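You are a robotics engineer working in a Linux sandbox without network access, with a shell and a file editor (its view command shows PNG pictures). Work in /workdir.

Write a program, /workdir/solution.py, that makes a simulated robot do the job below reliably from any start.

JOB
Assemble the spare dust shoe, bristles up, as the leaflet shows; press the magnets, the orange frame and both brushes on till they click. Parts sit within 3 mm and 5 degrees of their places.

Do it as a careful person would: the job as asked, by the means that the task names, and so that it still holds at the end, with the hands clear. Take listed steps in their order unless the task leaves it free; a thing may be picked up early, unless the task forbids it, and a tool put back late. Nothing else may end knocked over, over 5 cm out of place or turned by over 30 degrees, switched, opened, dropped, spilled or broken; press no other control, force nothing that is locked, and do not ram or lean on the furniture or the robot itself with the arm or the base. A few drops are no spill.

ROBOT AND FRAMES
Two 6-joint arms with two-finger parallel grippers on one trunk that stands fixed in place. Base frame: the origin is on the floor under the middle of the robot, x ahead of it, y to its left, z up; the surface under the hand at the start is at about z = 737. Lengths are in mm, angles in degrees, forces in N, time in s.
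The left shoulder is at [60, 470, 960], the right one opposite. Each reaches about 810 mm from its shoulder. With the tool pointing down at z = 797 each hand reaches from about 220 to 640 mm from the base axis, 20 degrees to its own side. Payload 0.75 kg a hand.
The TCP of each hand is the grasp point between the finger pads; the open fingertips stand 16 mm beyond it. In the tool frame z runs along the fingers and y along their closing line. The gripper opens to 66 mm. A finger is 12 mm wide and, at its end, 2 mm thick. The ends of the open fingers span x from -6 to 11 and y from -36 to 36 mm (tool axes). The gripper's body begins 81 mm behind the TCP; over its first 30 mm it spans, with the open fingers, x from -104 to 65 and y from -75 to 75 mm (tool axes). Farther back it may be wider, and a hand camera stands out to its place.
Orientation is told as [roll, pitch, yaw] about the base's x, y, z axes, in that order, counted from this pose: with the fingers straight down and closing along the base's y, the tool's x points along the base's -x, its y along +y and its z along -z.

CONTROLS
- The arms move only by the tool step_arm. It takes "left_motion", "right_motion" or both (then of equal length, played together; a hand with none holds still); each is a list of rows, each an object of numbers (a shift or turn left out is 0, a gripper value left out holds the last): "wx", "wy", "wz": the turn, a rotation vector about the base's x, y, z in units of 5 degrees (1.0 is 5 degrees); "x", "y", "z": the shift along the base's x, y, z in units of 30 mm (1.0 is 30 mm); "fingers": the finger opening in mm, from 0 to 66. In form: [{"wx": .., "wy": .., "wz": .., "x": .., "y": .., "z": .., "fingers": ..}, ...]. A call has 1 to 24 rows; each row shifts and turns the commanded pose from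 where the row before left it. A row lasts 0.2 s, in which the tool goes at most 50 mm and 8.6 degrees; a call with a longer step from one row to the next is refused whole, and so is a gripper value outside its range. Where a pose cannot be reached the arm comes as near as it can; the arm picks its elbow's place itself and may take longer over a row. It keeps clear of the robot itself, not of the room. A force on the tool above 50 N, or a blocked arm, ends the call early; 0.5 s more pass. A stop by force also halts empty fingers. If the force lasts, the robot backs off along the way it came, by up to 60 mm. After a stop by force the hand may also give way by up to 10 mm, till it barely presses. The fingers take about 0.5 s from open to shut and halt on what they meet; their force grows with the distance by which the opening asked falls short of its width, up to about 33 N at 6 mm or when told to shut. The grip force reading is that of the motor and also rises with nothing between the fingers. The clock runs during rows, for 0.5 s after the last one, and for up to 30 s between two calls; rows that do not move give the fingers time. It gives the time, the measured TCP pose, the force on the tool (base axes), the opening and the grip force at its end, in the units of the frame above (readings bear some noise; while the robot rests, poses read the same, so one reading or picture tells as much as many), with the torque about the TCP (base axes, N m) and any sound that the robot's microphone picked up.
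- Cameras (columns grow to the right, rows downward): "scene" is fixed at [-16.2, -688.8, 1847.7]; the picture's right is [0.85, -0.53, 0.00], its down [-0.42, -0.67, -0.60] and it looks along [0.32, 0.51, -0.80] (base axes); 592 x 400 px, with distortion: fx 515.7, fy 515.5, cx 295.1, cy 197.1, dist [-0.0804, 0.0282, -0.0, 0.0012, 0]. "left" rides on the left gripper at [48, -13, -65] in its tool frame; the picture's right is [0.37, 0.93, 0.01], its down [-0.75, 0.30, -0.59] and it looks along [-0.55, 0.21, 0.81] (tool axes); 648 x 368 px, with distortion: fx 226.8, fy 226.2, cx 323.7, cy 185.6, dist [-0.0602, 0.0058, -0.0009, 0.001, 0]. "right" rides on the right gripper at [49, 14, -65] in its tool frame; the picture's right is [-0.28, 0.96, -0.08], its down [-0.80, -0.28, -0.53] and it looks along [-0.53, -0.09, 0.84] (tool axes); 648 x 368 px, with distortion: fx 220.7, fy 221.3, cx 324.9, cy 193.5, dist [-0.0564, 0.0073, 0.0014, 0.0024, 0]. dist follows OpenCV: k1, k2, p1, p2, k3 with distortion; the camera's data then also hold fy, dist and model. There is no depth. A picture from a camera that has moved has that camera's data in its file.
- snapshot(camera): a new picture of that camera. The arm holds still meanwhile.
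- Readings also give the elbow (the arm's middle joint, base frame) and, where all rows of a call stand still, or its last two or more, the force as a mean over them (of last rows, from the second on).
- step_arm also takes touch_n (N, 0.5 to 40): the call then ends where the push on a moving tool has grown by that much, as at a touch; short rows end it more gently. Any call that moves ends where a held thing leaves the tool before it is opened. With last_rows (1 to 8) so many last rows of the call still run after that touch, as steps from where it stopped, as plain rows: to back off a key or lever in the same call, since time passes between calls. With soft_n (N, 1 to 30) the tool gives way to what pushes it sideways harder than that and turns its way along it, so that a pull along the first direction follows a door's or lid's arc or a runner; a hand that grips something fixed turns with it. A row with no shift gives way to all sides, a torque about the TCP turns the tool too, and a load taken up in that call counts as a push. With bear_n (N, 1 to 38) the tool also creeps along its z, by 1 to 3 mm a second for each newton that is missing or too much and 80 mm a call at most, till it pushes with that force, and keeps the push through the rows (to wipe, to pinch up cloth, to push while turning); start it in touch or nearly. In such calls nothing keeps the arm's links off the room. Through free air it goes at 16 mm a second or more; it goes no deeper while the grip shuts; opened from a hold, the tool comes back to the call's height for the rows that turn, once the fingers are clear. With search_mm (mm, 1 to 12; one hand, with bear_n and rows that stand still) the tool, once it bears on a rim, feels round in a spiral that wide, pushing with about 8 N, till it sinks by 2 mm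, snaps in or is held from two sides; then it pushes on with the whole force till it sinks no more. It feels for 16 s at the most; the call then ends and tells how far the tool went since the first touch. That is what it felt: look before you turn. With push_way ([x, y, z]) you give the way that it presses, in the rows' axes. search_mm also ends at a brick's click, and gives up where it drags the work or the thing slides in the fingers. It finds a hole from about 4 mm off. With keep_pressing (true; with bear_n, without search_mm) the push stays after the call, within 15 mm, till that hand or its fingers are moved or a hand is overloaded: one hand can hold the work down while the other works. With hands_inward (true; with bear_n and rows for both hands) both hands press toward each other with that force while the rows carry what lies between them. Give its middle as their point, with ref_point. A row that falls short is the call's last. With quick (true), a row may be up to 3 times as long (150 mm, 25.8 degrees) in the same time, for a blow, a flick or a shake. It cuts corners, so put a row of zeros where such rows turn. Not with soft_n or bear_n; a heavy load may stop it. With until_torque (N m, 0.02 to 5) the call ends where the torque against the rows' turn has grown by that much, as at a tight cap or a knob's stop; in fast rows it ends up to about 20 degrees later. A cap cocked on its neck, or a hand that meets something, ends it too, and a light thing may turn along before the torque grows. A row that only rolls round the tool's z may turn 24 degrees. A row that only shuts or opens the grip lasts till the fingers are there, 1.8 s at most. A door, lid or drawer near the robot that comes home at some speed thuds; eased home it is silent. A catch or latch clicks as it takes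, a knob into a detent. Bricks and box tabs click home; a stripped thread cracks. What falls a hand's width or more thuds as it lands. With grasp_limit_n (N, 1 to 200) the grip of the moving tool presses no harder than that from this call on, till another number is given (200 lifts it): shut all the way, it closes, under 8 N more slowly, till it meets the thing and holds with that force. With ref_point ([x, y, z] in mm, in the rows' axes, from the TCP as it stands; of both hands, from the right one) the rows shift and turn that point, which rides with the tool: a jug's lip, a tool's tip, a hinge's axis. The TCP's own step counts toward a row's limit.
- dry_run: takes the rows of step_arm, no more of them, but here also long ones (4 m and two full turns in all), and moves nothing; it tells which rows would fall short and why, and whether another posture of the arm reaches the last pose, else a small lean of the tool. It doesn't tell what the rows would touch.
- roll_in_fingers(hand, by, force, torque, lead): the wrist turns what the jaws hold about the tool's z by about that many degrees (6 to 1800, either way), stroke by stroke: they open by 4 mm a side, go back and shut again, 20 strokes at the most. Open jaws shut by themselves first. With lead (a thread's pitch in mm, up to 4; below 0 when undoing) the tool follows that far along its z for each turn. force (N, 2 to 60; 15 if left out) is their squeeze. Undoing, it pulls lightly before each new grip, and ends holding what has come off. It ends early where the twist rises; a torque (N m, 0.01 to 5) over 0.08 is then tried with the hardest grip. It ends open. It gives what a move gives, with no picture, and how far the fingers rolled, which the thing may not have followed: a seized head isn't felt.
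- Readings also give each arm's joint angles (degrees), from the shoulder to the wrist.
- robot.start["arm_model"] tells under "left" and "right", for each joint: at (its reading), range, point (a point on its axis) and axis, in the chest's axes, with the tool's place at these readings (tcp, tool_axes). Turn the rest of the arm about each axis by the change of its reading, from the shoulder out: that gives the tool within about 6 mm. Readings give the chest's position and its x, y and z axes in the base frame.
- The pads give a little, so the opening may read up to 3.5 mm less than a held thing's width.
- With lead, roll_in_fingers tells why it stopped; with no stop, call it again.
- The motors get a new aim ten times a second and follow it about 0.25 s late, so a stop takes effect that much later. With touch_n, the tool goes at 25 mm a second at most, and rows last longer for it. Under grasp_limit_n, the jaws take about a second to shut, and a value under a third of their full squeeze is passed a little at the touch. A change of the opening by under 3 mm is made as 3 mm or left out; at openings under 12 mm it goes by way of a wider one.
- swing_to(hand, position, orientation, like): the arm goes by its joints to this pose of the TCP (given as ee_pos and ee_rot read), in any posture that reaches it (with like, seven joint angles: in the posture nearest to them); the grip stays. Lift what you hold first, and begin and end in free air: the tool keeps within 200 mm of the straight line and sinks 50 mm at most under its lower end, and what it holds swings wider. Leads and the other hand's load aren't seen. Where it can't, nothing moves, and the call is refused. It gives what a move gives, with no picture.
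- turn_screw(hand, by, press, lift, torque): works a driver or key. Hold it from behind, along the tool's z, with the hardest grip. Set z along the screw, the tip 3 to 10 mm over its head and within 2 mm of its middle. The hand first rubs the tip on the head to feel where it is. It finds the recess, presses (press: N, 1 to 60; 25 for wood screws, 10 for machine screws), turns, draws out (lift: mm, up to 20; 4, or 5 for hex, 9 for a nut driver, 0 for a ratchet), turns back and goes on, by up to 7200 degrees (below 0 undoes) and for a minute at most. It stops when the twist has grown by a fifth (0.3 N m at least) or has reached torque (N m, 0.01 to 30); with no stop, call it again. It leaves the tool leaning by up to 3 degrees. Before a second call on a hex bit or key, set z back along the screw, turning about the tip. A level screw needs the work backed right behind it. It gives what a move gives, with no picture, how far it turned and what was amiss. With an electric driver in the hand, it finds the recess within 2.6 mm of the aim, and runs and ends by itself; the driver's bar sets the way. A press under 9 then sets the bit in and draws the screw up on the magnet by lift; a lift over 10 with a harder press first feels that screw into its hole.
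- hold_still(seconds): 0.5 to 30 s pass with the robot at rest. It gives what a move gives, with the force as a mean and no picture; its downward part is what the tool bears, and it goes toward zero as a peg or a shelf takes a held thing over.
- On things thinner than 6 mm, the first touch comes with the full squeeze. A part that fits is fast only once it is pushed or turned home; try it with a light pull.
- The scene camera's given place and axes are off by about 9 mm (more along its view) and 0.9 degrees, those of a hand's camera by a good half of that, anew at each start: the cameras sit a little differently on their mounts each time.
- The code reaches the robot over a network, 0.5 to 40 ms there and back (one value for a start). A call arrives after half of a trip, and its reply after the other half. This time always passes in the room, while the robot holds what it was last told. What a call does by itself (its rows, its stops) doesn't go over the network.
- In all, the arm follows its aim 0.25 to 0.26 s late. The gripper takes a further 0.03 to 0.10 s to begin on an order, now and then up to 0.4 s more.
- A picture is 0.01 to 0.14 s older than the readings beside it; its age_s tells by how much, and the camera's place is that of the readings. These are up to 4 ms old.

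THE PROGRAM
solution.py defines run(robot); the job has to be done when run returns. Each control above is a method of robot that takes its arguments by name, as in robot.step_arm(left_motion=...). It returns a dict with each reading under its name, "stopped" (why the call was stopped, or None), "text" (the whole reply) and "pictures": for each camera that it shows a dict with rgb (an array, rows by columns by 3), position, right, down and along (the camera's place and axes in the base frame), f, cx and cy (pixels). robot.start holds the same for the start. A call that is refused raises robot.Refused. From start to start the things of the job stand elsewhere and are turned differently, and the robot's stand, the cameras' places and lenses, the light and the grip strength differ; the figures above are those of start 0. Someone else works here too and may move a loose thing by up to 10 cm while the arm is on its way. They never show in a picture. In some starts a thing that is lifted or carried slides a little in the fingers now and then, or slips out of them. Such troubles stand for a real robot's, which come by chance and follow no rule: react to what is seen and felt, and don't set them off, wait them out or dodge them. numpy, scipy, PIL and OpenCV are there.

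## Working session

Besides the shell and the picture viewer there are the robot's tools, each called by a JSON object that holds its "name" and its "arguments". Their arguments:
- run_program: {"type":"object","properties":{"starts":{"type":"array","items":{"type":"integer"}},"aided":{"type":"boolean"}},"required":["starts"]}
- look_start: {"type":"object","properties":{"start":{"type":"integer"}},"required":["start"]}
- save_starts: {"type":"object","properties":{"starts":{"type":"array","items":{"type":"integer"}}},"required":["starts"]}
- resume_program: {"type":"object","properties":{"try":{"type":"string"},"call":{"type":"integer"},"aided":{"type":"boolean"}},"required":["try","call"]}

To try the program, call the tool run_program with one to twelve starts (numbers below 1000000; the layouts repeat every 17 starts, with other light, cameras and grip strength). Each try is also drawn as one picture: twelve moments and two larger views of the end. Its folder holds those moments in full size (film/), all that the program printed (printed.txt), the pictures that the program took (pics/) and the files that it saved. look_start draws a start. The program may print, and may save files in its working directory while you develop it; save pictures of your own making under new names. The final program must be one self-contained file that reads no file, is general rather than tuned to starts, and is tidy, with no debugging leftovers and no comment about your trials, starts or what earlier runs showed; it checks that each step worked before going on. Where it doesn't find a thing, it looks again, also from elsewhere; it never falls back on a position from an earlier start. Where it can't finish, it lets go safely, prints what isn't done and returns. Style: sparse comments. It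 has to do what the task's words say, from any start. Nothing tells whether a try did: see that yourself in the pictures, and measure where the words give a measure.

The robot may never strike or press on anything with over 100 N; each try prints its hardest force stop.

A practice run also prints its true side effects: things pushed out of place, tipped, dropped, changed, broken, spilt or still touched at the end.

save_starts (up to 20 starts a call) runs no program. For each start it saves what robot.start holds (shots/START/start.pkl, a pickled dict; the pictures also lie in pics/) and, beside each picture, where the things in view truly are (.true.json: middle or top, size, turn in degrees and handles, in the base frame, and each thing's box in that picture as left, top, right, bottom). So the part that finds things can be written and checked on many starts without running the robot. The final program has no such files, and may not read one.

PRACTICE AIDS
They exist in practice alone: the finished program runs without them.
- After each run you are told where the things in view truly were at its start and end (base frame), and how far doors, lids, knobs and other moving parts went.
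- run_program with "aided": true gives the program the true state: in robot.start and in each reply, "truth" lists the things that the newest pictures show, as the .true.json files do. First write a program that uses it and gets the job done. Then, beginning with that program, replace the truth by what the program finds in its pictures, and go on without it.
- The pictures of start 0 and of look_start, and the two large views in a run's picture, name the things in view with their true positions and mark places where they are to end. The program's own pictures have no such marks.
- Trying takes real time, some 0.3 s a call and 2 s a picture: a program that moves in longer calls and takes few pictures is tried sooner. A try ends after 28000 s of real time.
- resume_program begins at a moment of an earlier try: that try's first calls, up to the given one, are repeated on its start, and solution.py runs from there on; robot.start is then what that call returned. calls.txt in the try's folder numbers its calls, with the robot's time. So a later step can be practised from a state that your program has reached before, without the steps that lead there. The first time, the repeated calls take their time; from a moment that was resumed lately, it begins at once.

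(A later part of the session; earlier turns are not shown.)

```bash
cd /workdir && ls && ls src dev && wc -l src/* && cat src/1*.py src/2*.py
```

```text
dev
pics
runs
shots
solution.py
src
start0
dev:
all_truth.pkl
base0.py
bias.py
blobs.py
brief.sh
build.sh
cal1.py
cal_0.pkl
cal_10.pkl
cal_12.pkl
cal_13.pkl
cal_14.pkl
cal_15.pkl
cal_16.pkl
cal_2.pkl
cal_3.pkl
cal_5.pkl
cal_6.pkl
cal_7.pkl
dbg.py
delta.py
ed.py
fitbody.py
fitfing.py
fitframe.py
fitkin.py
geo0.py
held.py
ident.py
kin0.py
lib.py
like.py
mdata.pkl
mdata.py
mont.py
photo.py
plotresp.py
pm.py
resid.py
seat.py
see.py
show.py
state.sh
t1.py
t2.py
t3.py
t4.py
t5.py
t6.py
t7.py
t8.py
tr.py
where.py
x.py
x_1.py
x_1r.py
x_2r.py
x_3r.py
x_survey.py
y.py
yawerr.py

src:
1_math.py
2_arm.py
3_shapes.py
4_vision.py
5_bench.py
6_hands.py
7_handling.py
8_job.py
  102 src/1_math.py
  197 src/2_arm.py
  323 src/3_shapes.py
  429 src/4_vision.py
  282 src/5_bench.py
  208 src/6_hands.py
  198 src/7_handling.py
  294 src/8_job.py
 2033 total
"""Assembles the spare dust shoe: magnets, collar and grille, frame, brushes.

Lengths are in mm, angles in radians, poses are 4 x 4 matrices.
"""
import itertools
from contextlib import suppress
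from copy import copy
from functools import cached_property

import cv2
import numpy as np
from scipy.ndimage import gaussian_filter1d, maximum_filter1d
from scipy.optimize import least_squares
from scipy.spatial.transform import Rotation

DEG = np.pi / 180
UP = np.array([0.0, 0.0, 1.0])
ORIGIN = np.zeros(3)
RANDOM = np.random.default_rng(0)


class Failed(Exception):
    """A step did not work; it may be tried again."""


# ---------------------------------------------------------------- poses

def rot(vector):
    return cv2.Rodrigues(np.array(vector, float))[0]


def rotvec(matrix):
    return Rotation.from_matrix(matrix).as_rotvec()


def pose(rotation, position):
    T = np.eye(4)
    T[:3, :3], T[:3, 3] = rotation, position
    return T


def shift(x, y, z):
    x, y, z = np.broadcast_arrays(x, y, z)
    T = np.tile(np.eye(4), x.shape + (1, 1))
    T[..., 0, 3], T[..., 1, 3], T[..., 2, 3] = x, y, z
    return T


def turn(axis, angle):
    i, j = {'x': (1, 2), 'y': (2, 0), 'z': (0, 1)}[axis]
    T = np.tile(np.eye(4), np.shape(angle) + (1, 1))
    T[..., i, i] = T[..., j, j] = np.cos(angle)
    T[..., j, i] = np.sin(angle)
    T[..., i, j] = -T[..., j, i]
    return T


def flat(x, y, z, yaw):
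    return shift(x, y, z) @ turn('z', yaw)


def raised(T, height):
    return shift(0, 0, height) @ T


def yaw_of(T):
    return np.arctan2(T[..., 1, 0], T[..., 0, 0])


def tilt_of(T):
    return np.arccos(np.clip(np.abs(T[..., 2, 2]), 0, 1))


def wrap(angle, period=2 * np.pi):
    return (angle + period / 2) % period - period / 2


def apply(T, points):
    points = np.asarray(points, float)
    if points.ndim == 1:
        return T[..., :3, :3] @ points + T[..., :3, 3]
    return points @ np.swapaxes(T[..., :3, :3], -1, -2) + T[..., None, :3, 3]


def twisted(T, twist, point):
    """T shifted and turned (base axes) about a point given in its own frame."""
    R = rot(twist[3:]) @ T[:3, :3]
    return pose(R, apply(T, point) + twist[:3] - R @ point)


def gap(A, B, point=ORIGIN):
    """The twist about a point of their own frame that takes A to B."""
    return np.r_[apply(B, point) - apply(A, point), rotvec(B[:3, :3] @ A[:3, :3].T)]


def norm(v):
    return np.linalg.norm(v, axis=-1)


inv = np.linalg.inv


# ---------------------------------------------------------------- arms

DOWN = turn('y', np.pi)
TIP = np.array([3.5, 0.0, 16.0])
WIDE_OPEN = 66.0
UPPER_ARM, FOREARM, HAND = np.array([59.55, 0.0, 300.0]), 300.0, 199.74
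JOINT_LOW = np.array([-170, -60, 36, -100, 14, -170]) * DEG
JOINT_HIGH = np.array([170, 65, 155, 100, 121, 170]) * DEG
DEAD_BAND = np.array([0.27, 0.80, 0.52, 0.12, 0.14, 0.30]) * DEG
JITTER = np.array([0.08, 0.13, 0.15, 0.10, 0.16, 0.20]) * DEG
SAG = np.array([0.0, -1.3, -0.5, 0.0, 0.1, 0.0]) * DEG
RUN_UP = np.array([0.3, 0.0, 0.4, 0.25, 0.0, 0.7]) * DEG
STIFFNESS = np.array([110.0, 240.0, 230.0, 40.0, 100.0, 25.0]) * 1000


def forward(shoulder, q):
    """Tool pose, joint axes and points on them."""
    R1 = rot([0, 0, q[0]])
    R2 = R1 @ rot([0, q[1], 0])
    R3 = R2 @ rot([0, q[2], 0])
    R4 = R3 @ rot([0, 0, q[3]])
    R6 = R4 @ rot([0, q[4], 0]) @ rot([0, 0, q[5]])
    elbow = shoulder + R2 @ UPPER_ARM
    wrist = elbow + FOREARM * R3[:, 2]
    axes = np.array([UP, R1[:, 1], R1[:, 1], R3[:, 2], R4[:, 1], R6[:, 2]])
    return pose(R6, wrist + HAND * R6[:, 2]), axes, np.array([shoulder, shoulder, elbow, wrist, wrist, wrist])


def backward(shoulder, T):
    """Joint angles for one tool pose or many; out of reach, the elbow comes out straight."""
    wrist = T[..., :3, 3] - HAND * T[..., :3, 2] - shoulder
    upper, crook = norm(UPPER_ARM), np.arctan2(UPPER_ARM[0], UPPER_ARM[2])
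    bend = np.arccos(np.clip((norm(wrist) ** 2 - upper ** 2 - FOREARM ** 2) / (2 * upper * FOREARM), -1, 1))
    waist = np.arctan2(wrist[..., 1], wrist[..., 0])
    lean = (np.arctan2(norm(wrist[..., :2]), wrist[..., 2]) - crook
            - np.arctan2(FOREARM * np.sin(bend), upper + FOREARM * np.cos(bend)))
    M = turn('y', -(lean + bend + crook)) @ turn('z', -waist) @ T
    return np.stack([waist, lean, bend + crook, np.arctan2(M[..., 1, 2], M[..., 0, 2]),
                     np.arccos(np.clip(M[..., 2, 2], -1, 1)), np.arctan2(M[..., 2, 1], -M[..., 2, 0])], -1)


def in_range(q, margin=0.0):
    return ((q > JOINT_LOW + margin) & (q < JOINT_HIGH - margin)).all(-1)


def camera_pose(picture):
    U, _, V = np.linalg.svd(np.array([picture['right'], picture['down'], picture['along']], float).T)
    return pose(U @ V, picture['position'])


class Arm:
    """One arm, steered joint by joint so that sag and friction can be allowed for."""

    def __init__(self, robot, side):
        self.robot, self.side = robot, side
        start = robot.start
        self.told_shoulder = np.round(start['chest position']) + start['arm_model'][side]['point'][1]
        self.shoulder = self.told_shoulder
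        self.signs = np.array([-1, 1, 1, -1, 1, -1] if side == 'left' else [1] * 6)
        self.offsets = np.zeros(6)
        self.clicks = self.pops = 0
        self.load, self.load_width, self.load_view, self.slipped = None, 0.0, None, False
        self.table_tone = 0.0
        self.read(start)
        self.mount = inv(self.pose) @ camera_pose(start['pictures'][side])
        self.start_afresh()
        self.aim = backward(self.shoulder, pose(DOWN[:3, :3], self.pose[:3, 3] + 10 * UP))

    def start_afresh(self):
        """Takes the robot to be aiming at where the arm rests."""
        self.lead = np.c_[SAG, DEAD_BAND]
        self.doubt = np.array([np.diag([0.5 * DEG, 0.15 * band + 0.02 * DEG]) ** 2 for band in DEAD_BAND])
        self.heading = np.zeros(6)
        self.aim = self.aim_for(self.joints, 0)

    def read(self, reply):
        def value(name):
            return np.array(reply[f'{self.side}_{name}'], float)

        q = value('joint angles')[[0, 1, 3, 4, 5, 6]] * self.signs * DEG
        told = pose(Rotation.from_euler('xyz', value('ee_rot') * DEG).as_matrix() @ DOWN[:3, :3], value('ee_pos'))
        T, axes, points = forward(self.told_shoulder, q)
        weight = 1 / np.repeat([0.12, 0.06 * DEG], 3)
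        J = np.c_[np.cross(axes, T[:3, 3] - points), axes].T * weight[:, None]
        self.joints = q + np.linalg.solve(J.T @ J + np.eye(6) / (0.03 * DEG) ** 2, J.T @ (gap(T, told) * weight))
        self.opening = float(value('opening'))
        self.force, self.torque = value('contact_force'), value('ft_torque') * 1000
        self.listen(reply)

    def listen(self, reply):
        self.slipped |= 'left the tool' in reply['text']
        heard = ' '.join(line for line in reply['text'].splitlines() if line.startswith('heard'))
        self.clicks += heard.count('snap') + heard.count('click')
        self.pops += heard.count('pop')

    @property
    def pose(self):
        return forward(self.shoulder, self.joints + self.offsets)[0]

    def solve(self, T):
        return backward(self.shoulder, T) - self.offsets

    def jacobian(self, point):
        T, axes, points = forward(self.shoulder, self.joints + self.offsets)
        return np.c_[np.cross(axes, apply(T, point) - points), axes].T

    def play(self, aims, fingers=None, rest=1):
        """Sends joint aims as rows."""
        rows, last = [], forward(self.shoulder, self.aim)[0]
        for aim in aims:
            T = forward(self.shoulder, aim)[0]
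            step = gap(last, T)
            count = int(max(norm(step[:3]) / 48, norm(step[3:]) / (8.3 * DEG))) + 1
            step = step / count / np.repeat([30, 5 * DEG], 3)
            rows += [dict(zip(('x', 'y', 'z', 'wx', 'wy', 'wz'), map(float, step))) for _ in range(count)]
            last, self.aim = T, aim
        rows += [{'x': 0.0} for _ in range(rest)]
        if fingers is not None:
            rows[0]['fingers'] = float(np.clip(fingers, 0, WIDE_OPEN))
        for first in range(0, len(rows), 24):
            reply = self.robot.step_arm(**{f'{self.side}_motion': rows[first:first + 24]})
            self.read(reply)
            if reply['stopped']:
                self.start_afresh()
                raise Failed(f'the {self.side} hand ' + ('lost its hold' if self.slipped else 'was stopped'))

    def aim_for(self, q, heading):
        """The aim that brings the joints to rest at q when they come from the given side."""
        return q + (self.lead[:, 0] + heading * self.lead[:, 1]) * self.weight_on(q)

    @staticmethod
    def weight_on(q):
        reach = 306 * np.sin(q[1] + 0.196) + FOREARM * np.sin(q[1] + q[2])
        return np.array([1, 0.2 + 0.8 * reach / 540, 1, 1, 1, 1])

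    def follow(self, path, free=True, fingers=None):
        """Runs through joint positions; in free air it learns how far each joint trails its aim."""
        aims, before, last = [], self.joints, self.joints.copy()
        moved, turning = np.zeros(6, bool), before
        for q in path:
            moving = np.abs(q - last) > 0.03 * DEG
            turning = np.where(moving & (np.sign(q - last) != self.heading), last, turning)
            self.heading[moving], last[moving] = np.sign(q - last)[moving], q[moving]
            moved |= moving
            aims.append(np.where(moved, self.aim_for(last, self.heading), self.aim))
        self.play(aims, fingers)
        self.doubt += np.diag([1, 0.01]) * (0.02 * DEG + 0.006 * np.abs(self.joints - before)[:5].max()) ** 2
        error = (self.aim - self.aim_for(self.joints, self.heading)) / self.weight_on(self.joints)
        slid = (self.joints - turning) * self.heading > 0.2 * DEG
        for j in np.nonzero(free & moved & (slid | (error * self.heading > 0)))[0]:
            way = np.array([1, self.heading[j]])
            gain = self.doubt[j] @ way / (way @ self.doubt[j] @ way + JITTER[j] ** 2)
            self.lead[j] += gain * np.clip(error[j], -DEG, DEG)
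            self.doubt[j] -= np.outer(gain, way @ self.doubt[j])

    def line(self, goal, pace=12.0, free=True, fingers=None):
        """Moves the fingertips straight to a pose, pace mm a row."""
        start, twist = self.pose, gap(self.pose, goal, TIP)
        count = int(max(norm(twist[:3]) / pace, norm(twist[3:]) / (0.4 * pace * DEG))) + 1
        path = self.solve(np.array([twisted(start, twist * (k + 1) / count, TIP) for k in range(count)]))
        if not in_range(path, -8 * DEG).all():
            raise Failed(f'the {self.side} arm does not reach')
        lead = self.lead.copy()
        self.follow(path, free, fingers)
        if free and twist[2] < 0 and gap(goal, self.pose, TIP)[2] > 12:
            self.lead = lead
            raise Failed(f'the {self.side} hand met something')

    def approach(self, goal, depth=0.0, away=ORIGIN):
        """Comes down to a pose, every joint sliding in from the same side each time, and goes on by depth."""
        path = self.solve(raised(goal, np.r_[6, 10, 10, 6, 3, np.linspace(0, -depth, 3 if depth else 1)]))
        run = self.solve(shift(*away) @ raised(goal, 10)) - path[4]
        run = np.where(run < -0.02 * DEG, np.minimum(run, -RUN_UP), np.maximum(run, RUN_UP))
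        path[1:4] = path[4] + np.outer([1, 1, 0.45], run)
        self.follow(path, free=False)

    def settle(self, goal, point=TIP, within=0.8, tries=4, away=ORIGIN):
        """Approaches until a point of the tool is in place; returns the twist to add to such a goal."""
        trim = np.zeros(6)
        for attempt in range(tries):
            self.approach(twisted(goal, trim, point), away=away)
            error = gap(self.pose, goal, point)
            trim += np.clip(error, -3, 3) / (1.2 + 0.6 * attempt)
            if norm(error[:2]) < within and abs(error[2]) < 1.1:
                break
        return trim

    def bear(self, force, point=TIP):
        """Pushes straight down with this force from where the tool stands."""
        torque = self.jacobian(point)[2] * -force
        heading = np.clip(torque / 1500, -1, 1)
        aim = self.aim_for(self.joints, heading) + torque / STIFFNESS
        self.heading = np.where(np.abs(heading) > 0.5, np.sign(heading), self.heading)
        self.play([(self.aim + aim) / 2, aim], rest=2)

    def fingers(self, opening):
        self.play([], opening, rest=3)
```

```bash
cd /workdir && cat src/3*.py src/4*.py
```

```text
# ---------------------------------------------------------------- shapes
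# Drawing sizes; the kit's scale is measured. Body, frame and brushes share one frame of
# reference: its origin lies under the spindle bore and x points to the hose bore.

WIDE_END, NARROW_END, SPAN, PEG = 52.0, 43.0, 88.0, 7.0
FLANK = np.arccos((WIDE_END - NARROW_END) / SPAN)
SOCKETS = np.array([[46.0, 28.0], [46.0, -28.0]])


def circle(x, y, radius, count, outward=1):
    angle = (np.arange(count) + 0.5) * 2 * np.pi / count
    normals = np.c_[np.cos(angle), np.sin(angle)]
    return normals * radius + [x, y], normals * outward


def oval(inset, outward=1, density=1):
    along = np.linspace(0, 1, 24 * density)[1:-1]
    wide, narrow = np.linspace(FLANK, 2 * np.pi - FLANK, 42 * density), np.linspace(-FLANK, FLANK, 34 * density)
    angle = np.r_[wide, 0 * along - FLANK, narrow, 0 * along + FLANK]
    share = np.r_[0 * wide, along, 0 * narrow + 1, along[::-1]]
    normals = np.c_[np.cos(angle), np.sin(angle)]
    radius = WIDE_END + (NARROW_END - WIDE_END) * share - inset
    return normals * radius[:, None] + np.c_[SPAN * share, 0 * share], normals * outward


def oval_distance(x, y):
    y = np.abs(y)
    along = x * np.sin(FLANK) - y * np.cos(FLANK)
    return np.where(along < 0, np.hypot(x, y) - WIDE_END,
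                    np.where(along > SPAN * np.sin(FLANK), np.hypot(x - SPAN, y) - NARROW_END,
                             y * np.sin(FLANK) + x * np.cos(FLANK) - WIDE_END))


def socket_distance(x, y):
    return np.hypot(x - SOCKETS[0, 0], np.abs(y) - SOCKETS[0, 1])


def between(value, low, high):
    return np.maximum(low - value, value - high)


def joined(*pieces):
    return tuple(np.concatenate(column) for column in zip(*pieces))


def chosen(piece, keep):
    return tuple(column[keep] for column in piece)


def rim(curve, z):
    """A level edge: its points, tangents and outward directions."""
    points, normals = curve
    zero = np.zeros(len(points))
    return np.c_[points, zero + z], np.c_[-normals[:, 1], normals[:, 0], zero], np.c_[normals, zero]


def facing(curve, eye):
    """How squarely the wall under each point faces the eye, from -1 to 1."""
    sight = eye - np.c_[curve[0], np.zeros(len(curve[0]))]
    return (sight[:, :2] * curve[1]).sum(1) / norm(sight)


def silhouette(curve, eye, low, high):
    return rim(curve, np.where(facing(curve, eye) > 0, low, high))


def upright_edge(point, outward, heights):
    ones = np.ones((len(heights), 1))
    return np.c_[ones * point, heights], ones * UP, ones * np.r_[outward, 0]


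def wall_grips(x, radius, angles, z, width):
    """Grips across a round wall: x, y, the fingertips' height, the closing direction and the width."""
    return [(x + radius * np.cos(a), radius * np.sin(a), z, a, width) for a in np.array(angles) * DEG]


def flank_grips(places, inset, z, width):
    return [(x, side * (WIDE_END - inset - x * np.cos(FLANK)) / np.sin(FLANK), z, side * FLANK, width)
            for x in places for side in (1, -1)]


def whiteness(rgb):
    return rgb[..., :2].min(-1)


def orangeness(rgb):
    return 0.7 * (rgb[..., 0] - rgb[..., 2])


def darkness(rgb):
    return -rgb.max(-1)


def greyness(rgb):
    return 300 * (rgb[..., 0] - rgb[..., 2]) / (rgb[..., 0] + rgb[..., 2] + 40).clip(1)


class Body:
    height = 16.0
    middle = np.array([39.5, 0.0, 16.0])
    tone, colour, shows_at, symmetry = staticmethod(whiteness), 'white', [16], 1
    curve = joined(oval(0), circle(0, 0, 29, 40, -1), circle(SPAN, 0, 22, 32, -1),
                   *(circle(x, y, 6.4, 12, -1) for x, y in SOCKETS))
    grips = ([(48.5, 0, 5.5, 0, 40)] + wall_grips(0, 40.5, range(75, 300, 15), 5.5, 23)
             + wall_grips(SPAN, 31.5, range(-90, 105, 15), 5.5, 23))

    def distance(self, x, y, z):
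        bores = np.maximum(29 - np.hypot(x, y), 22 - np.hypot(x - SPAN, y))
        return np.maximum(np.maximum(oval_distance(x, y), bores), between(z, 0, self.height))

    def outline(self, eye):
        return rim(self.curve, self.height)


class Frame:
    height, band = 10.0, 20.0
    middle = np.array([39.5, 0.0, 4.0])
    tone, colour, shows_at, symmetry = staticmethod(orangeness), 'orange', [5], 1
    grips = (flank_grips([46.5], 14.6, 1.5, 29) + wall_grips(SPAN, 33, range(-90, 105, 30), 1.5, 20)
             + wall_grips(0, 42, range(90, 285, 30), 1.5, 20))
    fitting_grips, entry, clicks, give = grips[:2], 9.0, True, 0.0
    presses = [[(x, 0, 10, np.pi / 2, 72)] for x in (44, 38, 50)]

    def __init__(self):
        inner = oval(self.band, -1)
        eyes = joined(*(circle(x, y, 9.7, 16) for x, y in SOCKETS))
        self.curve = joined(oval(0), chosen(inner, socket_distance(*inner[0].T) > 12),
                            chosen(eyes, oval_distance(*eyes[0].T) < -self.band - 2),
                            *(circle(x, y, 6.4, 10, -1) for x, y in SOCKETS))

    def distance(self, x, y, z):
        eye = socket_distance(x, y)
        plan = np.maximum(np.minimum(between(oval_distance(x, y), -self.band, 0), eye - 9.7), 6.4 - eye)
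        return np.maximum(plan, between(z, 0, self.height))

    def outline(self, eye):
        side = facing(self.curve, eye)
        broad = side * self.height / norm(eye - self.middle) > 0.02
        return joined(rim(chosen(self.curve, (side < 0.03) | broad), self.height), rim(chosen(self.curve, broad), 0))


class Brush:
    height, band, strip = 45.0, 10.0, 8.0
    tone, colour, shows_at, symmetry = staticmethod(darkness), 'dark', [3, 34], 1
    entry, clicks, give = PEG, True, 21.0

    def __init__(self, end, opens):
        self.end, self.opens = end, opens
        self.middle = np.array([end - 45.0 * opens, 0.0, 4.0])
        walls = joined(oval(0, 1, 2), oval(self.band, -1, 2))
        outer = (WIDE_END - end * np.cos(FLANK)) / np.sin(FLANK)
        across = outer - self.band * np.array([0.25, 0.5, 0.75])
        ends = np.c_[np.full(6, end), np.r_[across, -across]], np.tile([opens, 0.0], (6, 1))
        self.curve = joined(chosen(walls, (end - walls[0][:, 0]) * opens > 1.5), ends)
        self.corners = [(np.array([end, side * y]), np.array([0.0, side * out]))
                        for side in (1, -1) for y, out in ((outer, 1), (outer - self.band, -1))]
        x, radius, apex = (0, WIDE_END, 180) if opens > 0 else (SPAN, NARROW_END, 0)
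        self.grips = (wall_grips(x, radius - self.band / 2, np.arange(-90, 91, 15) + apex, 1.5, self.band)
                      + flank_grips([end - 25 * opens], self.band / 2, 1.5, self.band))
        self.fitting_grips = self.grips[2:11]
        # The open fingers wedge between the two walls, near the brush's centre of mass.
        self.presses = [[(x, 0, self.height, np.pi / 2, opening)] for x, opening in
                        (((-7, 68), (-14, 62), (0, 70)) if opens > 0 else ((82, 54), (62, 58), (92, 50)))]

    def distance(self, x, y, z):
        thinner = np.where(z > self.strip, 1.0, 0.0)
        plan = np.maximum(between(oval_distance(x, y), -self.band, 0), (x - self.end) * self.opens) + thinner
        return np.maximum(plan, between(z, 0, self.height))

    def outline(self, eye):
        edges = [rim(chosen(self.curve, facing(self.curve, eye) > 0), 0)]
        if norm(eye - self.middle) < 122:
            edges.append(rim(chosen(self.curve, facing(self.curve, eye) > 0.2), self.strip))
        for corner, side in self.corners:
            sight = eye[:2] - corner
            if sight[0] * self.opens * (sight @ side) < 0:
                edges.append(upright_edge(corner, side + [self.opens, 0], np.linspace(1.5, self.strip - 1, 4)))
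        return joined(*edges)


class Collar:
    height, radius, bore = 22.0, 28.5, 25.0
    middle = np.array([0.0, 0.0, 11.0])
    tone, colour, shows_at, symmetry = staticmethod(darkness), 'dark', [3, 16], np.inf
    curve = joined(circle(0, 0, radius, 40), circle(0, 0, bore, 32, -1))
    grips = wall_grips(0, 0, range(0, 180, 15), 13.5, 57)
    fitting_grips, entry, clicks, give = grips, 12.0, False, 0.0
    presses = [[(x, y, z, a + np.pi / 2, 0) for x, y, z, a, _ in wall_grips(0, 26.7, range(0, 360, 30), 22, 0)]]

    def distance(self, x, y, z):
        return np.maximum(between(np.hypot(x, y), self.bore, self.radius), between(z, 0, self.height))

    def outline(self, eye):
        glossy = (facing(self.curve, eye) > 0) & (norm(self.curve[0]) > self.bore + 1)
        return silhouette(chosen(self.curve, ~glossy), eye, 0, self.height)


class Grille:
    height, radius, deck, knob = 21.0, 21.5, 6.0, 6.0
    middle = np.array([0.0, 0.0, 6.0])
    tone, colour, shows_at, symmetry = staticmethod(greyness), 'metal', [7], np.inf
    curve = circle(0, 0, radius, 40)
    grips = wall_grips(0, 0, range(0, 180, 15), 10, 12)
    fitting_grips, entry, clicks, give = grips, 6.0, False, 0.0
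    presses = [wall_grips(0, 0, range(0, 180, 30), height, 0)]

    def distance(self, x, y, z):
        r = np.hypot(x, y)
        return np.minimum(np.maximum(r - self.radius, between(z, 0, self.deck)),
                          np.maximum(r - self.knob, between(z, 0, self.height)))

    def outline(self, eye):
        return rim(self.curve, self.deck)


class Magnet:
    """Upright. Its side mirrors the table, so only the top shows."""
    height, radius, bevel = 15.0, 6.0, 1.0
    middle = np.array([0.0, 0.0, 15.0])
    colour, shows_at, symmetry = 'metal', [12], np.inf
    curve = circle(0, 0, radius - bevel / 2, 24)
    grips = wall_grips(0, 0, range(0, 180, 15), 7.5, 12)
    fitting_grips, entry, clicks, give = grips, 6.0, True, 0.0
    presses = [wall_grips(0, 0, range(0, 180, 30), height, 0)] * 3

    def distance(self, x, y, z):
        return np.maximum(np.hypot(x, y) - self.radius, between(z, 0, self.height))

    def outline(self, eye):
        return rim(self.curve, self.height)


class LyingMagnet:
    """Along x. Only the band that mirrors the room above shows against the table."""
    height, radius, half = 12.0, 6.0, 7.5
    middle = np.array([0.0, 0.0, 6.0])
    colour, shows_at, symmetry = 'metal', [12], 2
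    grips = wall_grips(0, 0, (90, 78, 102, 66, 114), 1.5, 12) + wall_grips(0, 0, (0, -16, 16), 1.5, 15)

    def distance(self, x, y, z):
        return np.maximum(np.hypot(y, z - self.radius) - self.radius, np.abs(x) - self.half)

    def outline(self, eye):
        middle, end = np.arctan2(eye[1], eye[2] - self.radius) / 2, self.half - 0.6
        run = np.linspace(-0.8, 0.8, 7)
        x = np.r_[run, run, np.ones(5), -np.ones(5)] * end
        angle = middle + np.r_[np.ones(7), -np.ones(7), run[1:-1], run[1:-1]] * 47 * DEG
        around = np.c_[0 * x, np.cos(angle), -np.sin(angle)]
        along, sides = np.tile([1.0, 0, 0], (24, 1)), (np.arange(24) < 14)[:, None]
        return (np.c_[x, self.radius * np.sin(angle), self.radius * (1 + np.cos(angle))],
                np.where(sides, along, around),
                np.where(sides, around * np.sign(angle - middle)[:, None], along * np.sign(x)[:, None]))


class Fingers:
    """The two fingers in the tool frame."""
    middle = TIP
    tone = staticmethod(lambda rgb: -60 * np.log(rgb.max(-1).clip(0) + 40))

    def __init__(self, opening):
        self.half = opening / 2

    def section(self, back):
        """The x and y spans of one finger at a distance behind its tip."""
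        return (-1.34 - 0.357 * back, 8.39 + 0.203 * back,
                self.half + 0.098 * back, self.half + 2.09 + 0.4305 * back)

    def distance(self, x, y, z):
        back = TIP[2] - z
        x0, x1, y0, y1 = self.section(back)
        knuckle = np.clip(back - 48, 0, 14) * 0.8
        return np.maximum(np.maximum(between(x, x0, x1 + knuckle), between(np.abs(y), y0, y1)), between(back, 0, 80))

    def outline(self, eye):
        edges = []
        for side in (1, -1):
            for i, j, length, outward in ((1, 3, 36, 1), (0, 2, 55, -1)):
                back = np.linspace(1.5, length, 16)
                spans = self.section(back)
                points = np.c_[spans[i], side * spans[j], TIP[2] - back]
                edges.append((points, np.gradient(points, axis=0), np.tile([outward, side * outward, 0], (16, 1))))
            tip = np.c_[np.linspace(1, 6, 4), np.full(4, side * self.half), np.full(4, TIP[2])]
            edges.append((tip, np.tile([1.0, 0, 0], (4, 1)), np.tile([0, -side, 0.2], (4, 1))))
        return joined(*edges)


class Part:
    """A shape with a size, a pose (None while unknown or held), a last known pose and a seat on the body."""

    def __init__(self, name, shape, scale=1.0, T=None, seat=ORIGIN):
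        self.name, self.shape, self.scale, self.pose, self.last = name, shape, scale, T, T
        self.seat = shift(*np.multiply(seat, scale))

    @property
    def middle(self):
        return self.shape.middle * self.scale

    @property
    def place(self):
        return apply(self.pose, self.middle)

    @property
    def is_magnet(self):
        return isinstance(self.shape, (Magnet, LyingMagnet))

    def at(self, T):
        return Part(self.name, self.shape, self.scale, T)

    def volume(self, step):
        """Points that fill the part, in its own frame."""
        points = np.mgrid[-54:135:step, -54:55:step, 0:47:step].reshape(3, -1)
        return points.T[self.shape.distance(*points) < step / 2] * self.scale

    def core(self):
        """Points well inside the part, in its own frame and in no order."""
        points = self.volume(2.5)
        return RANDOM.permutation(points[self.at(np.eye(4)).distance(points) < -1.2])[:600]

    def distance(self, points):
        local = (points - self.pose[:3, 3]) @ self.pose[:3, :3] / self.scale
        return self.shape.distance(local[..., 0], local[..., 1], local[..., 2]) * self.scale


# ---------------------------------------------------------------- pictures

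CELL = 3.0
GRID = np.stack(np.meshgrid(np.arange(120, 840, CELL), np.arange(-450, 690, CELL), indexing='ij'), -1)
BRASS = 105.0


def ramp(value, low, high):
    return np.clip((value - low) / (high - low), 0, 1)


def disc(radius, cell=CELL):
    size = 2 * int(round(radius / cell)) + 1
    return cv2.getStructuringElement(cv2.MORPH_ELLIPSE, (size, size))


def opened(region, radius):
    return cv2.morphologyEx(np.uint8(region), cv2.MORPH_OPEN, disc(radius))


def closed(region, radius):
    return cv2.morphologyEx(np.uint8(region), cv2.MORPH_CLOSE, disc(radius))


class View:
    """A picture from a hand's camera; its place follows the arm's calibration."""

    def __init__(self, arm, picture):
        self.arm, self.joints, self.opening = arm, arm.joints, arm.opening
        self.rgb = np.asarray(picture['rgb'], np.float32)
        self.size = self.rgb.shape[1::-1]
        self.focal = np.array([picture['f'], picture.get('fy', picture['f'])])
        self.centre = np.array([picture['cx'], picture['cy']])
        self.lens = np.array(picture.get('dist', np.zeros(5)), float)
        self.widest = max(np.linspace(0, 7, 71), key=lambda r: np.sqrt(r) * self.gain(r))
        self.locate()
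        self.load = [arm.load.at(self.tool @ arm.load.pose)] if arm.load else []
< truncated lines 361-480 >
....sign((out * normals).sum(-1))[..., None]

    def seek(self, pixels, normals, tone, radius):
        """For each outline point, the offset of the best matching edge along its normal, or nan."""
        steps = np.arange(-radius - 2.5, radius + 2.51, 0.25)
        profile = tone(self.sample(pixels[:, None] + normals[:, None] * steps[None, :, None]))
        slope = -4 * gaussian_filter1d(profile, 2.6, axis=1, order=1)
        peaks = (slope >= np.roll(slope, 1, 1)) & (slope > np.roll(slope, -1, 1)) & (np.abs(steps) <= radius)
        merit = np.where(peaks, slope, 0) * np.exp(-0.5 * (steps / radius) ** 2)
        best, row = merit.argmax(1).clip(1, len(steps) - 2), np.arange(len(pixels))
        a, b, c = slope[row, best - 1], slope[row, best], slope[row, best + 1]
        offset = steps[best] + 0.125 * (a - c) / np.minimum(a - 2 * b + c, -1e-6)
        return np.where((merit[row, best] > 0) & (b > 4.5), offset, np.nan)


class Match:
    """A part's pose fitted to the edges in pictures, near a prior pose with the given spread."""
    whole = True

    def __init__(self, views, part, spread, others=(), point=None, start=None, radii=(7, 4, 2.5, 1.5)):
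        point = part.middle if point is None else point
        prior = np.zeros((7, 7))
        prior[:6, :6] = np.diag(1 / np.square(spread)) if np.ndim(spread) == 1 else inv(spread)
        prior[6, 6] = 1 / 0.2 ** 2
        T, bloom = part.pose if start is None else start, 0.0
        self.camera, self.shape = views[0].pose, part.shape
        self.pose, self.share, self.count, self.error, self.information = T, 0.0, 0, 9.0, prior[:6, :6]
        for radius in radii:
            found, expected = [], 0
            for view in views:
                edge = view.edges_of(part.at(T), others)
                if len(edge[0]):
                    pixels, normals = view.across(T, edge)
                    offset = view.seek(pixels, normals, part.shape.tone, radius)
                    expected += len(offset)
                    found.append((view,) + chosen((edge[0], pixels + normals * offset[:, None], normals),
                                                  np.isfinite(offset)))
            if sum(len(item[1]) for item in found) < 6:
                self.share, self.count = 0.0, 0
                return
            for _ in range(4):
                J, miss = joined(*(self.linearised(T, point, *item) for item in found))
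                miss = miss - bloom
                weight = 1 / (1 + (miss / (radius / 4)) ** 2) / max(0.5, radius / 5) ** 2
                H = J.T @ (J * weight[:, None]) + prior
                step = np.linalg.solve(H, J.T @ (miss * weight) - prior @ np.r_[gap(part.pose, T, point), bloom])
                T, bloom = twisted(T, step[:6], point), bloom + step[6]
            self.pose, self.information = T, inv(inv(H)[:6, :6])
            self.count = int((np.abs(miss) < 0.8).sum())
            self.share, self.error = self.count / expected, float(np.median(np.abs(miss)))

    @property
    def sure(self):
        return self.count > 12 and self.share > (0.7 if self.shape.symmetry == 1 and self.count < 25 else 0.55)

    @staticmethod
    def linearised(T, point, view, points, targets, normals):
        world = apply(T, points)
        pixels = view.project(world)
        slope = ((view.project(world + 0.01 * np.eye(3)[:, None]) - pixels) * normals).sum(-1).T / 0.01
        return (np.c_[slope, np.cross(world - apply(T, point), slope), np.ones(len(world))],
                ((targets - pixels) * normals).sum(1))


class Blob:
    """A magnet's form and pose, from the patch that it makes against the table."""
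    step = 0.5

    def __init__(self, view, part, others, off):
        self.shape, self.pose, self.share, self.whole = part.shape, part.pose, 0.0, True
        sight = part.place - view.eye
        axes, steps = np.linalg.svd([sight])[2][1:], np.arange(-off - 14, off + 14, self.step)
        rays = sight + np.stack(np.meshgrid(steps, steps), -1) @ axes
        for patch, free in self.patches(view, part, rays, others):
            ray = rays[patch].mean(0)
            if norm(ray - sight) > off + 5:
                continue
            for shape, yaw in [(Magnet(), 0)] + [(LyingMagnet(), yaw) for yaw in range(-90, 90, 3)]:
                T = part.pose @ turn('z', yaw * DEG)
                edge = apply(T, shape.outline(apply(inv(T), view.eye))[0] * part.scale) - view.eye
                offset = ray * edge[:, 2].mean() / ray[2] - edge.mean(0)
                plane = (edge + offset) @ axes.T * (sight @ sight) / ((edge + offset) @ sight)[:, None]
                hull = cv2.convexHull(np.int32(16 * (plane - steps[0]) / self.step))
                model = cv2.blur(cv2.fillConvexPoly(np.zeros(patch.shape), hull, 1, shift=4), (3, 3))
                share = (model * patch).sum() / ((model * model + patch - model * patch) * (0.3 + 0.7 * free)).sum()
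                share -= 0.05 * (type(shape) is not type(part.shape))
                if share > self.share:
                    self.shape, self.pose, self.share = shape, shift(*offset) @ T, share
                    self.whole = cv2.dilate(np.uint8(patch), disc(1, 1))[~free].sum() * self.step < 5

    @property
    def sure(self):
        return self.share > 0.66

    def patches(self, view, part, rays, others):
        """The small grey patches among these rays, each with the rays that nothing else stands in."""
        pixels = view.project(view.eye + rays)
        ground = view.eye + rays * np.clip((part.pose[2, 3] - view.eye[2]) / rays[..., 2:], 1, 2)
        free = view.inside(pixels) & (view.sample(pixels, view.open_pixels) > 0.9)
        free[free] = ~view.hidden(ground[free], [other for other in others if other.distance(part.place) < 70], 1.5)
        if free.mean() < 0.2:
            return
        warm = greyness(cv2.GaussianBlur(view.sample(pixels), (0, 0), 0.9))
        warm -= np.percentile(warm[free], 40)
        thing = (warm > 17).astype(np.uint8)
        free &= cv2.dilate(cv2.erode(thing, disc(10, self.step)), disc(11.5, self.step)) == 0
        count, labels = cv2.connectedComponents(thing * free)
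        for patch in (labels == label for label in range(1, count)):
            patch &= warm > 0.5 * np.percentile(warm[patch], 80).clip(0, BRASS)
            if 25 < patch.sum() * self.step ** 2 < 240 and np.percentile(warm[patch], 30) < BRASS:
                yield patch, free


def contrast(view, part, poses, others=(), reach=1.5):
    """How well the part's outline, as seen at its present pose, meets edges at each of these poses."""
    edge = view.edges_of(part, others)
    if len(edge[0]) < 6:
        return np.zeros(len(poses))
    edge = chosen(edge, slice(None, None, len(edge[0]) // 70 + 1))
    pixels, normals = view.across(poses, edge)
    step = part.shape.tone(view.sample(pixels - reach * normals)) - part.shape.tone(view.sample(pixels + reach * normals))
    return (np.tanh(step / 30) * view.inside(pixels)).mean(1)


def likeness(views, part, poses):
    """For each pose, the share of the part's bulk in whose place its colour shows."""
    world = apply(poses, part.core()[:90])
    votes, weights = 0.5, 1.0
    for view in views:
        pixels = view.project(world)
        weight = view.sample(pixels, view.open_pixels) * view.inside(pixels) * 300 / norm(part.place - view.eye)
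        votes += (view.sample(pixels, np.float32(view.colours[part.shape.colour])) * weight).sum(1)
        weights += weight.sum(1)
    return votes / weights


def drift(before, after, brush):
    """A held brush's pose in the fingers, followed by its bristles from one view to the next, or None."""
    def relief(view):
        tone = cv2.GaussianBlur(np.log(view.rgb[..., 1].clip(0, 100) + 10), (0, 0), 0.8)
        return np.uint8(128 + 127 * np.tanh(2 * (tone - cv2.GaussianBlur(tone, (0, 0), 10))))

    def flow(a, b, pixels):
        return cv2.calcOpticalFlowPyrLK(relief(a), relief(b), pixels, None, winSize=(21, 21), maxLevel=3)

    def motion(x):
        return twisted(np.eye(4), x * [2, 0.5, 2, 2 * DEG, 6 * DEG, 1.2 * DEG], TIP - 5 * UP)

    def misses(x):
        return before.project(apply(before.tool @ motion(x) @ inv(before.tool), points[good])) - targets[good]

    pixels, rays = before.rays(8)
    samples = before.eye + rays[:, None] * np.arange(12, 130)[:, None]
    hits = brush.at(before.tool @ brush.pose).distance(samples) < 0
    points = samples[np.arange(len(rays)), hits.argmax(1)]
    points, pixels = chosen((points, pixels.reshape(-1, 2)), hits.any(1) & ~before.behind(before.fingers, points, 3))
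    if len(points) < 40:
        return None
    targets, found, _ = flow(before, after, pixels)
    good = (found.ravel() > 0) & (norm(flow(after, before, targets)[0] - pixels) < 1)
    x = np.zeros(6)
    for scale in (8, 1.5):
        x = least_squares(lambda x: np.append(misses(x), np.tile(x, 12)), x, loss='cauchy', f_scale=scale).x
    return motion(x) @ brush.pose if (norm(misses(x)) < 2).sum() > 0.12 * len(points) else None


def along_spokes(view, grille):
    """The grille's pose, turned so that its x axis runs along one of the eight spokes."""
    angle = np.tile(np.arange(96) * np.pi / 48, 3)
    ring = np.c_[np.cos(angle), np.sin(angle)] * np.repeat([12, 14, 16], 96)[:, None]
    points = apply(grille.pose, np.c_[ring, np.full(len(ring), Grille.deck)] * grille.scale)
    pixels = view.project(points)
    shown = view.inside(pixels) & ~view.behind(view.fingers, points) & ~view.hidden(points + UP, [grille])
    if shown.sum() < 60:
        return grille.pose
    tone = greyness(view.sample(pixels[None]))[0, shown]
    return grille.pose @ turn('z', np.angle((tone - tone.mean()) @ np.exp(8j * angle[shown])) / 8)


def spread(level, height, tilt, yaw):
    return np.array([level, level, height, tilt * DEG, tilt * DEG, yaw * DEG])


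def vagueness(view, part, doubt, others=()):
    """How many mm a part may still be off after a match in this view."""
    edge = view.edges_of(part, others)
    J = Match.linearised(part.pose, Frame.middle, view, edge[0], *view.across(part.pose, edge))[0][:, :6]
    return np.sqrt(inv(np.diag(doubt ** -2) + J.T @ J / 8).diagonal() @ [1, 1, 0, 0, 0, NARROW_END ** 2])


def find_mount(views):
    """Moves the camera to where the fingers' outline shows it to sit; returns how sure that is."""
    view = copy(views[0])
    view.rgb = np.sqrt(np.mean([other.rgb ** 2 for other in views], 0))
    view.pose, view.eye = view.arm.mount, view.arm.mount[:3, 3]
    fingers = view.fingers.at(np.eye(4))
    steps = np.arange(-18, 18.1, 2.0)
    poses = shift(*np.array(list(itertools.product(steps, steps[1:-1], steps))).T)
    best = np.argsort(-contrast(view, fingers, poses, reach=2.5))[:6]
    match = max((Match([view], fingers, spread(6, 6, 0.4, 0.4), point=view.eye, start=poses[i]) for i in best),
                key=lambda match: match.count - 20 * match.error)
    view.arm.mount = inv(match.pose) @ view.pose
    return match


def candidates(views, part, level, count=3, allowed=1.0):
    """The likeliest poses of a part on the table, by its colour inside and the table's around it."""
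    shape = part.shape

    def merged(colour, heights):
        plans = [view.plan(view.colours[colour], level + z * part.scale) for view in views for z in heights]
        return ((sum(a * w for a, w in plans) + 0.008) / (sum(w for _, w in plans) + 0.02)).astype(np.float32)

    inside = merged(shape.colour, shape.shows_at)
    outside = merged('table', shape.shows_at if part.is_magnet else [0])
    half = 33 if shape.symmetry == 1 else 14
    x, y = np.mgrid[-half:half + 1, -half:half + 1] * CELL / part.scale
    yaws = np.arange(0, max(2 * np.pi / shape.symmetry, 0.01), (10 if shape.symmetry == 1 else 45) * DEG)
    scores = []
    for yaw in yaws:
        distance = shape.distance(x * np.cos(yaw) + y * np.sin(yaw) + shape.middle[0],
                                  y * np.cos(yaw) - x * np.sin(yaw), np.full(x.shape, 4.0))
        core, halo = ramp(distance, 1.5, -1.5), ramp(np.abs(distance - 8), 5, 3)
        scores.append(cv2.filter2D(inside, -1, core / core.sum()) * cv2.filter2D(outside, -1, halo / halo.sum()))
    best, which = np.max(scores, 0) * allowed, np.argmax(scores, 0)
    for _ in range(count):
        cell = np.unravel_index(best.argmax(), best.shape)
        if best[cell] > 0.12:
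            yield best[cell], flat(*GRID[cell], level, yaws[which[cell]]) @ shift(-part.middle[0], 0, 0)
        best[norm(GRID - GRID[cell]) < 20] = 0


def sighting(view, part, level):
    """The body or the frame in one picture, while the camera's place is still uncertain."""
    matches = []
    for _, T in candidates([view], part, level, 2):
        for yaw in (0, np.pi):
            guess = part.at(twisted(T, np.r_[0, 0, 0, 0, 0, yaw], part.middle))
            matches.append(Match([view], guess, spread(20, 20, 5, 15), radii=(10, 10, 7, 7, 4, 4, 2.5, 1.5)))
    return max((match for match in matches if match.share > 0.75 and match.count > 90),
               key=lambda match: match.count, default=None)


def calibrate(mounts, sightings, level):
    """Fits both arms' errors, the table's level and the kit's scale to the sightings that agree."""
    names = sorted({part.name for _, part, _ in sightings})
    latest = {part.name: match.pose for _, part, match in sightings}
    x = np.r_[level, 0.97, np.zeros(30), np.ravel([np.r_[latest[n][:2, 3], yaw_of(latest[n])] for n in names])]
    floor = np.diag(np.square(spread(0.35, 0.35, 0.12, 0.12)))
    used = [(view, part, inv(match.camera) @ match.pose, np.linalg.cholesky(inv(inv(match.information) + floor)).T)
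            for view, part, match in sightings]

    def misses(x):
        rows, priors = [], [[(x[0] - level) / 20, (x[1] - 0.97) / 0.05]]
        for (arm, (mount, root)), values in zip(mounts.items(), x[2:32].reshape(2, 15)):
            arm.offsets, arm.shoulder = values[:6] * DEG, arm.told_shoulder + values[6:9]
            arm.mount = twisted(mount, np.linalg.solve(root, values[9:]), ORIGIN)
            priors.append(values / np.r_[0.8, 0.25, 0.5, 2.5, 2, 3, 5, 4, 1.2, np.full(6, 0.7)])
        for view, part, seen, root in used:
            camera = forward(view.arm.shoulder, view.joints + view.arm.offsets)[0] @ view.arm.mount
            px, py, yaw = x[32:].reshape(-1, 3)[names.index(part.name)]
            measured = camera @ pose(seen[:3, :3], seen[:3, 3] * x[1] / part.scale)
            rows.append(root @ gap(flat(px, py, x[0], yaw), measured, part.shape.middle * x[1]))
        return np.array(rows), np.concatenate(priors)

    while True:
        x = least_squares(lambda x: np.append(*misses(x)), x, loss='soft_l1', f_scale=2, x_scale='jac', max_nfev=40).x
        errors = norm(misses(x)[0])
        if errors.max() < 7 or len(used) < 5:
            return x[0], x[1], [(view, part) for view, part, _, _ in used]
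        used.pop(errors.argmax())
```

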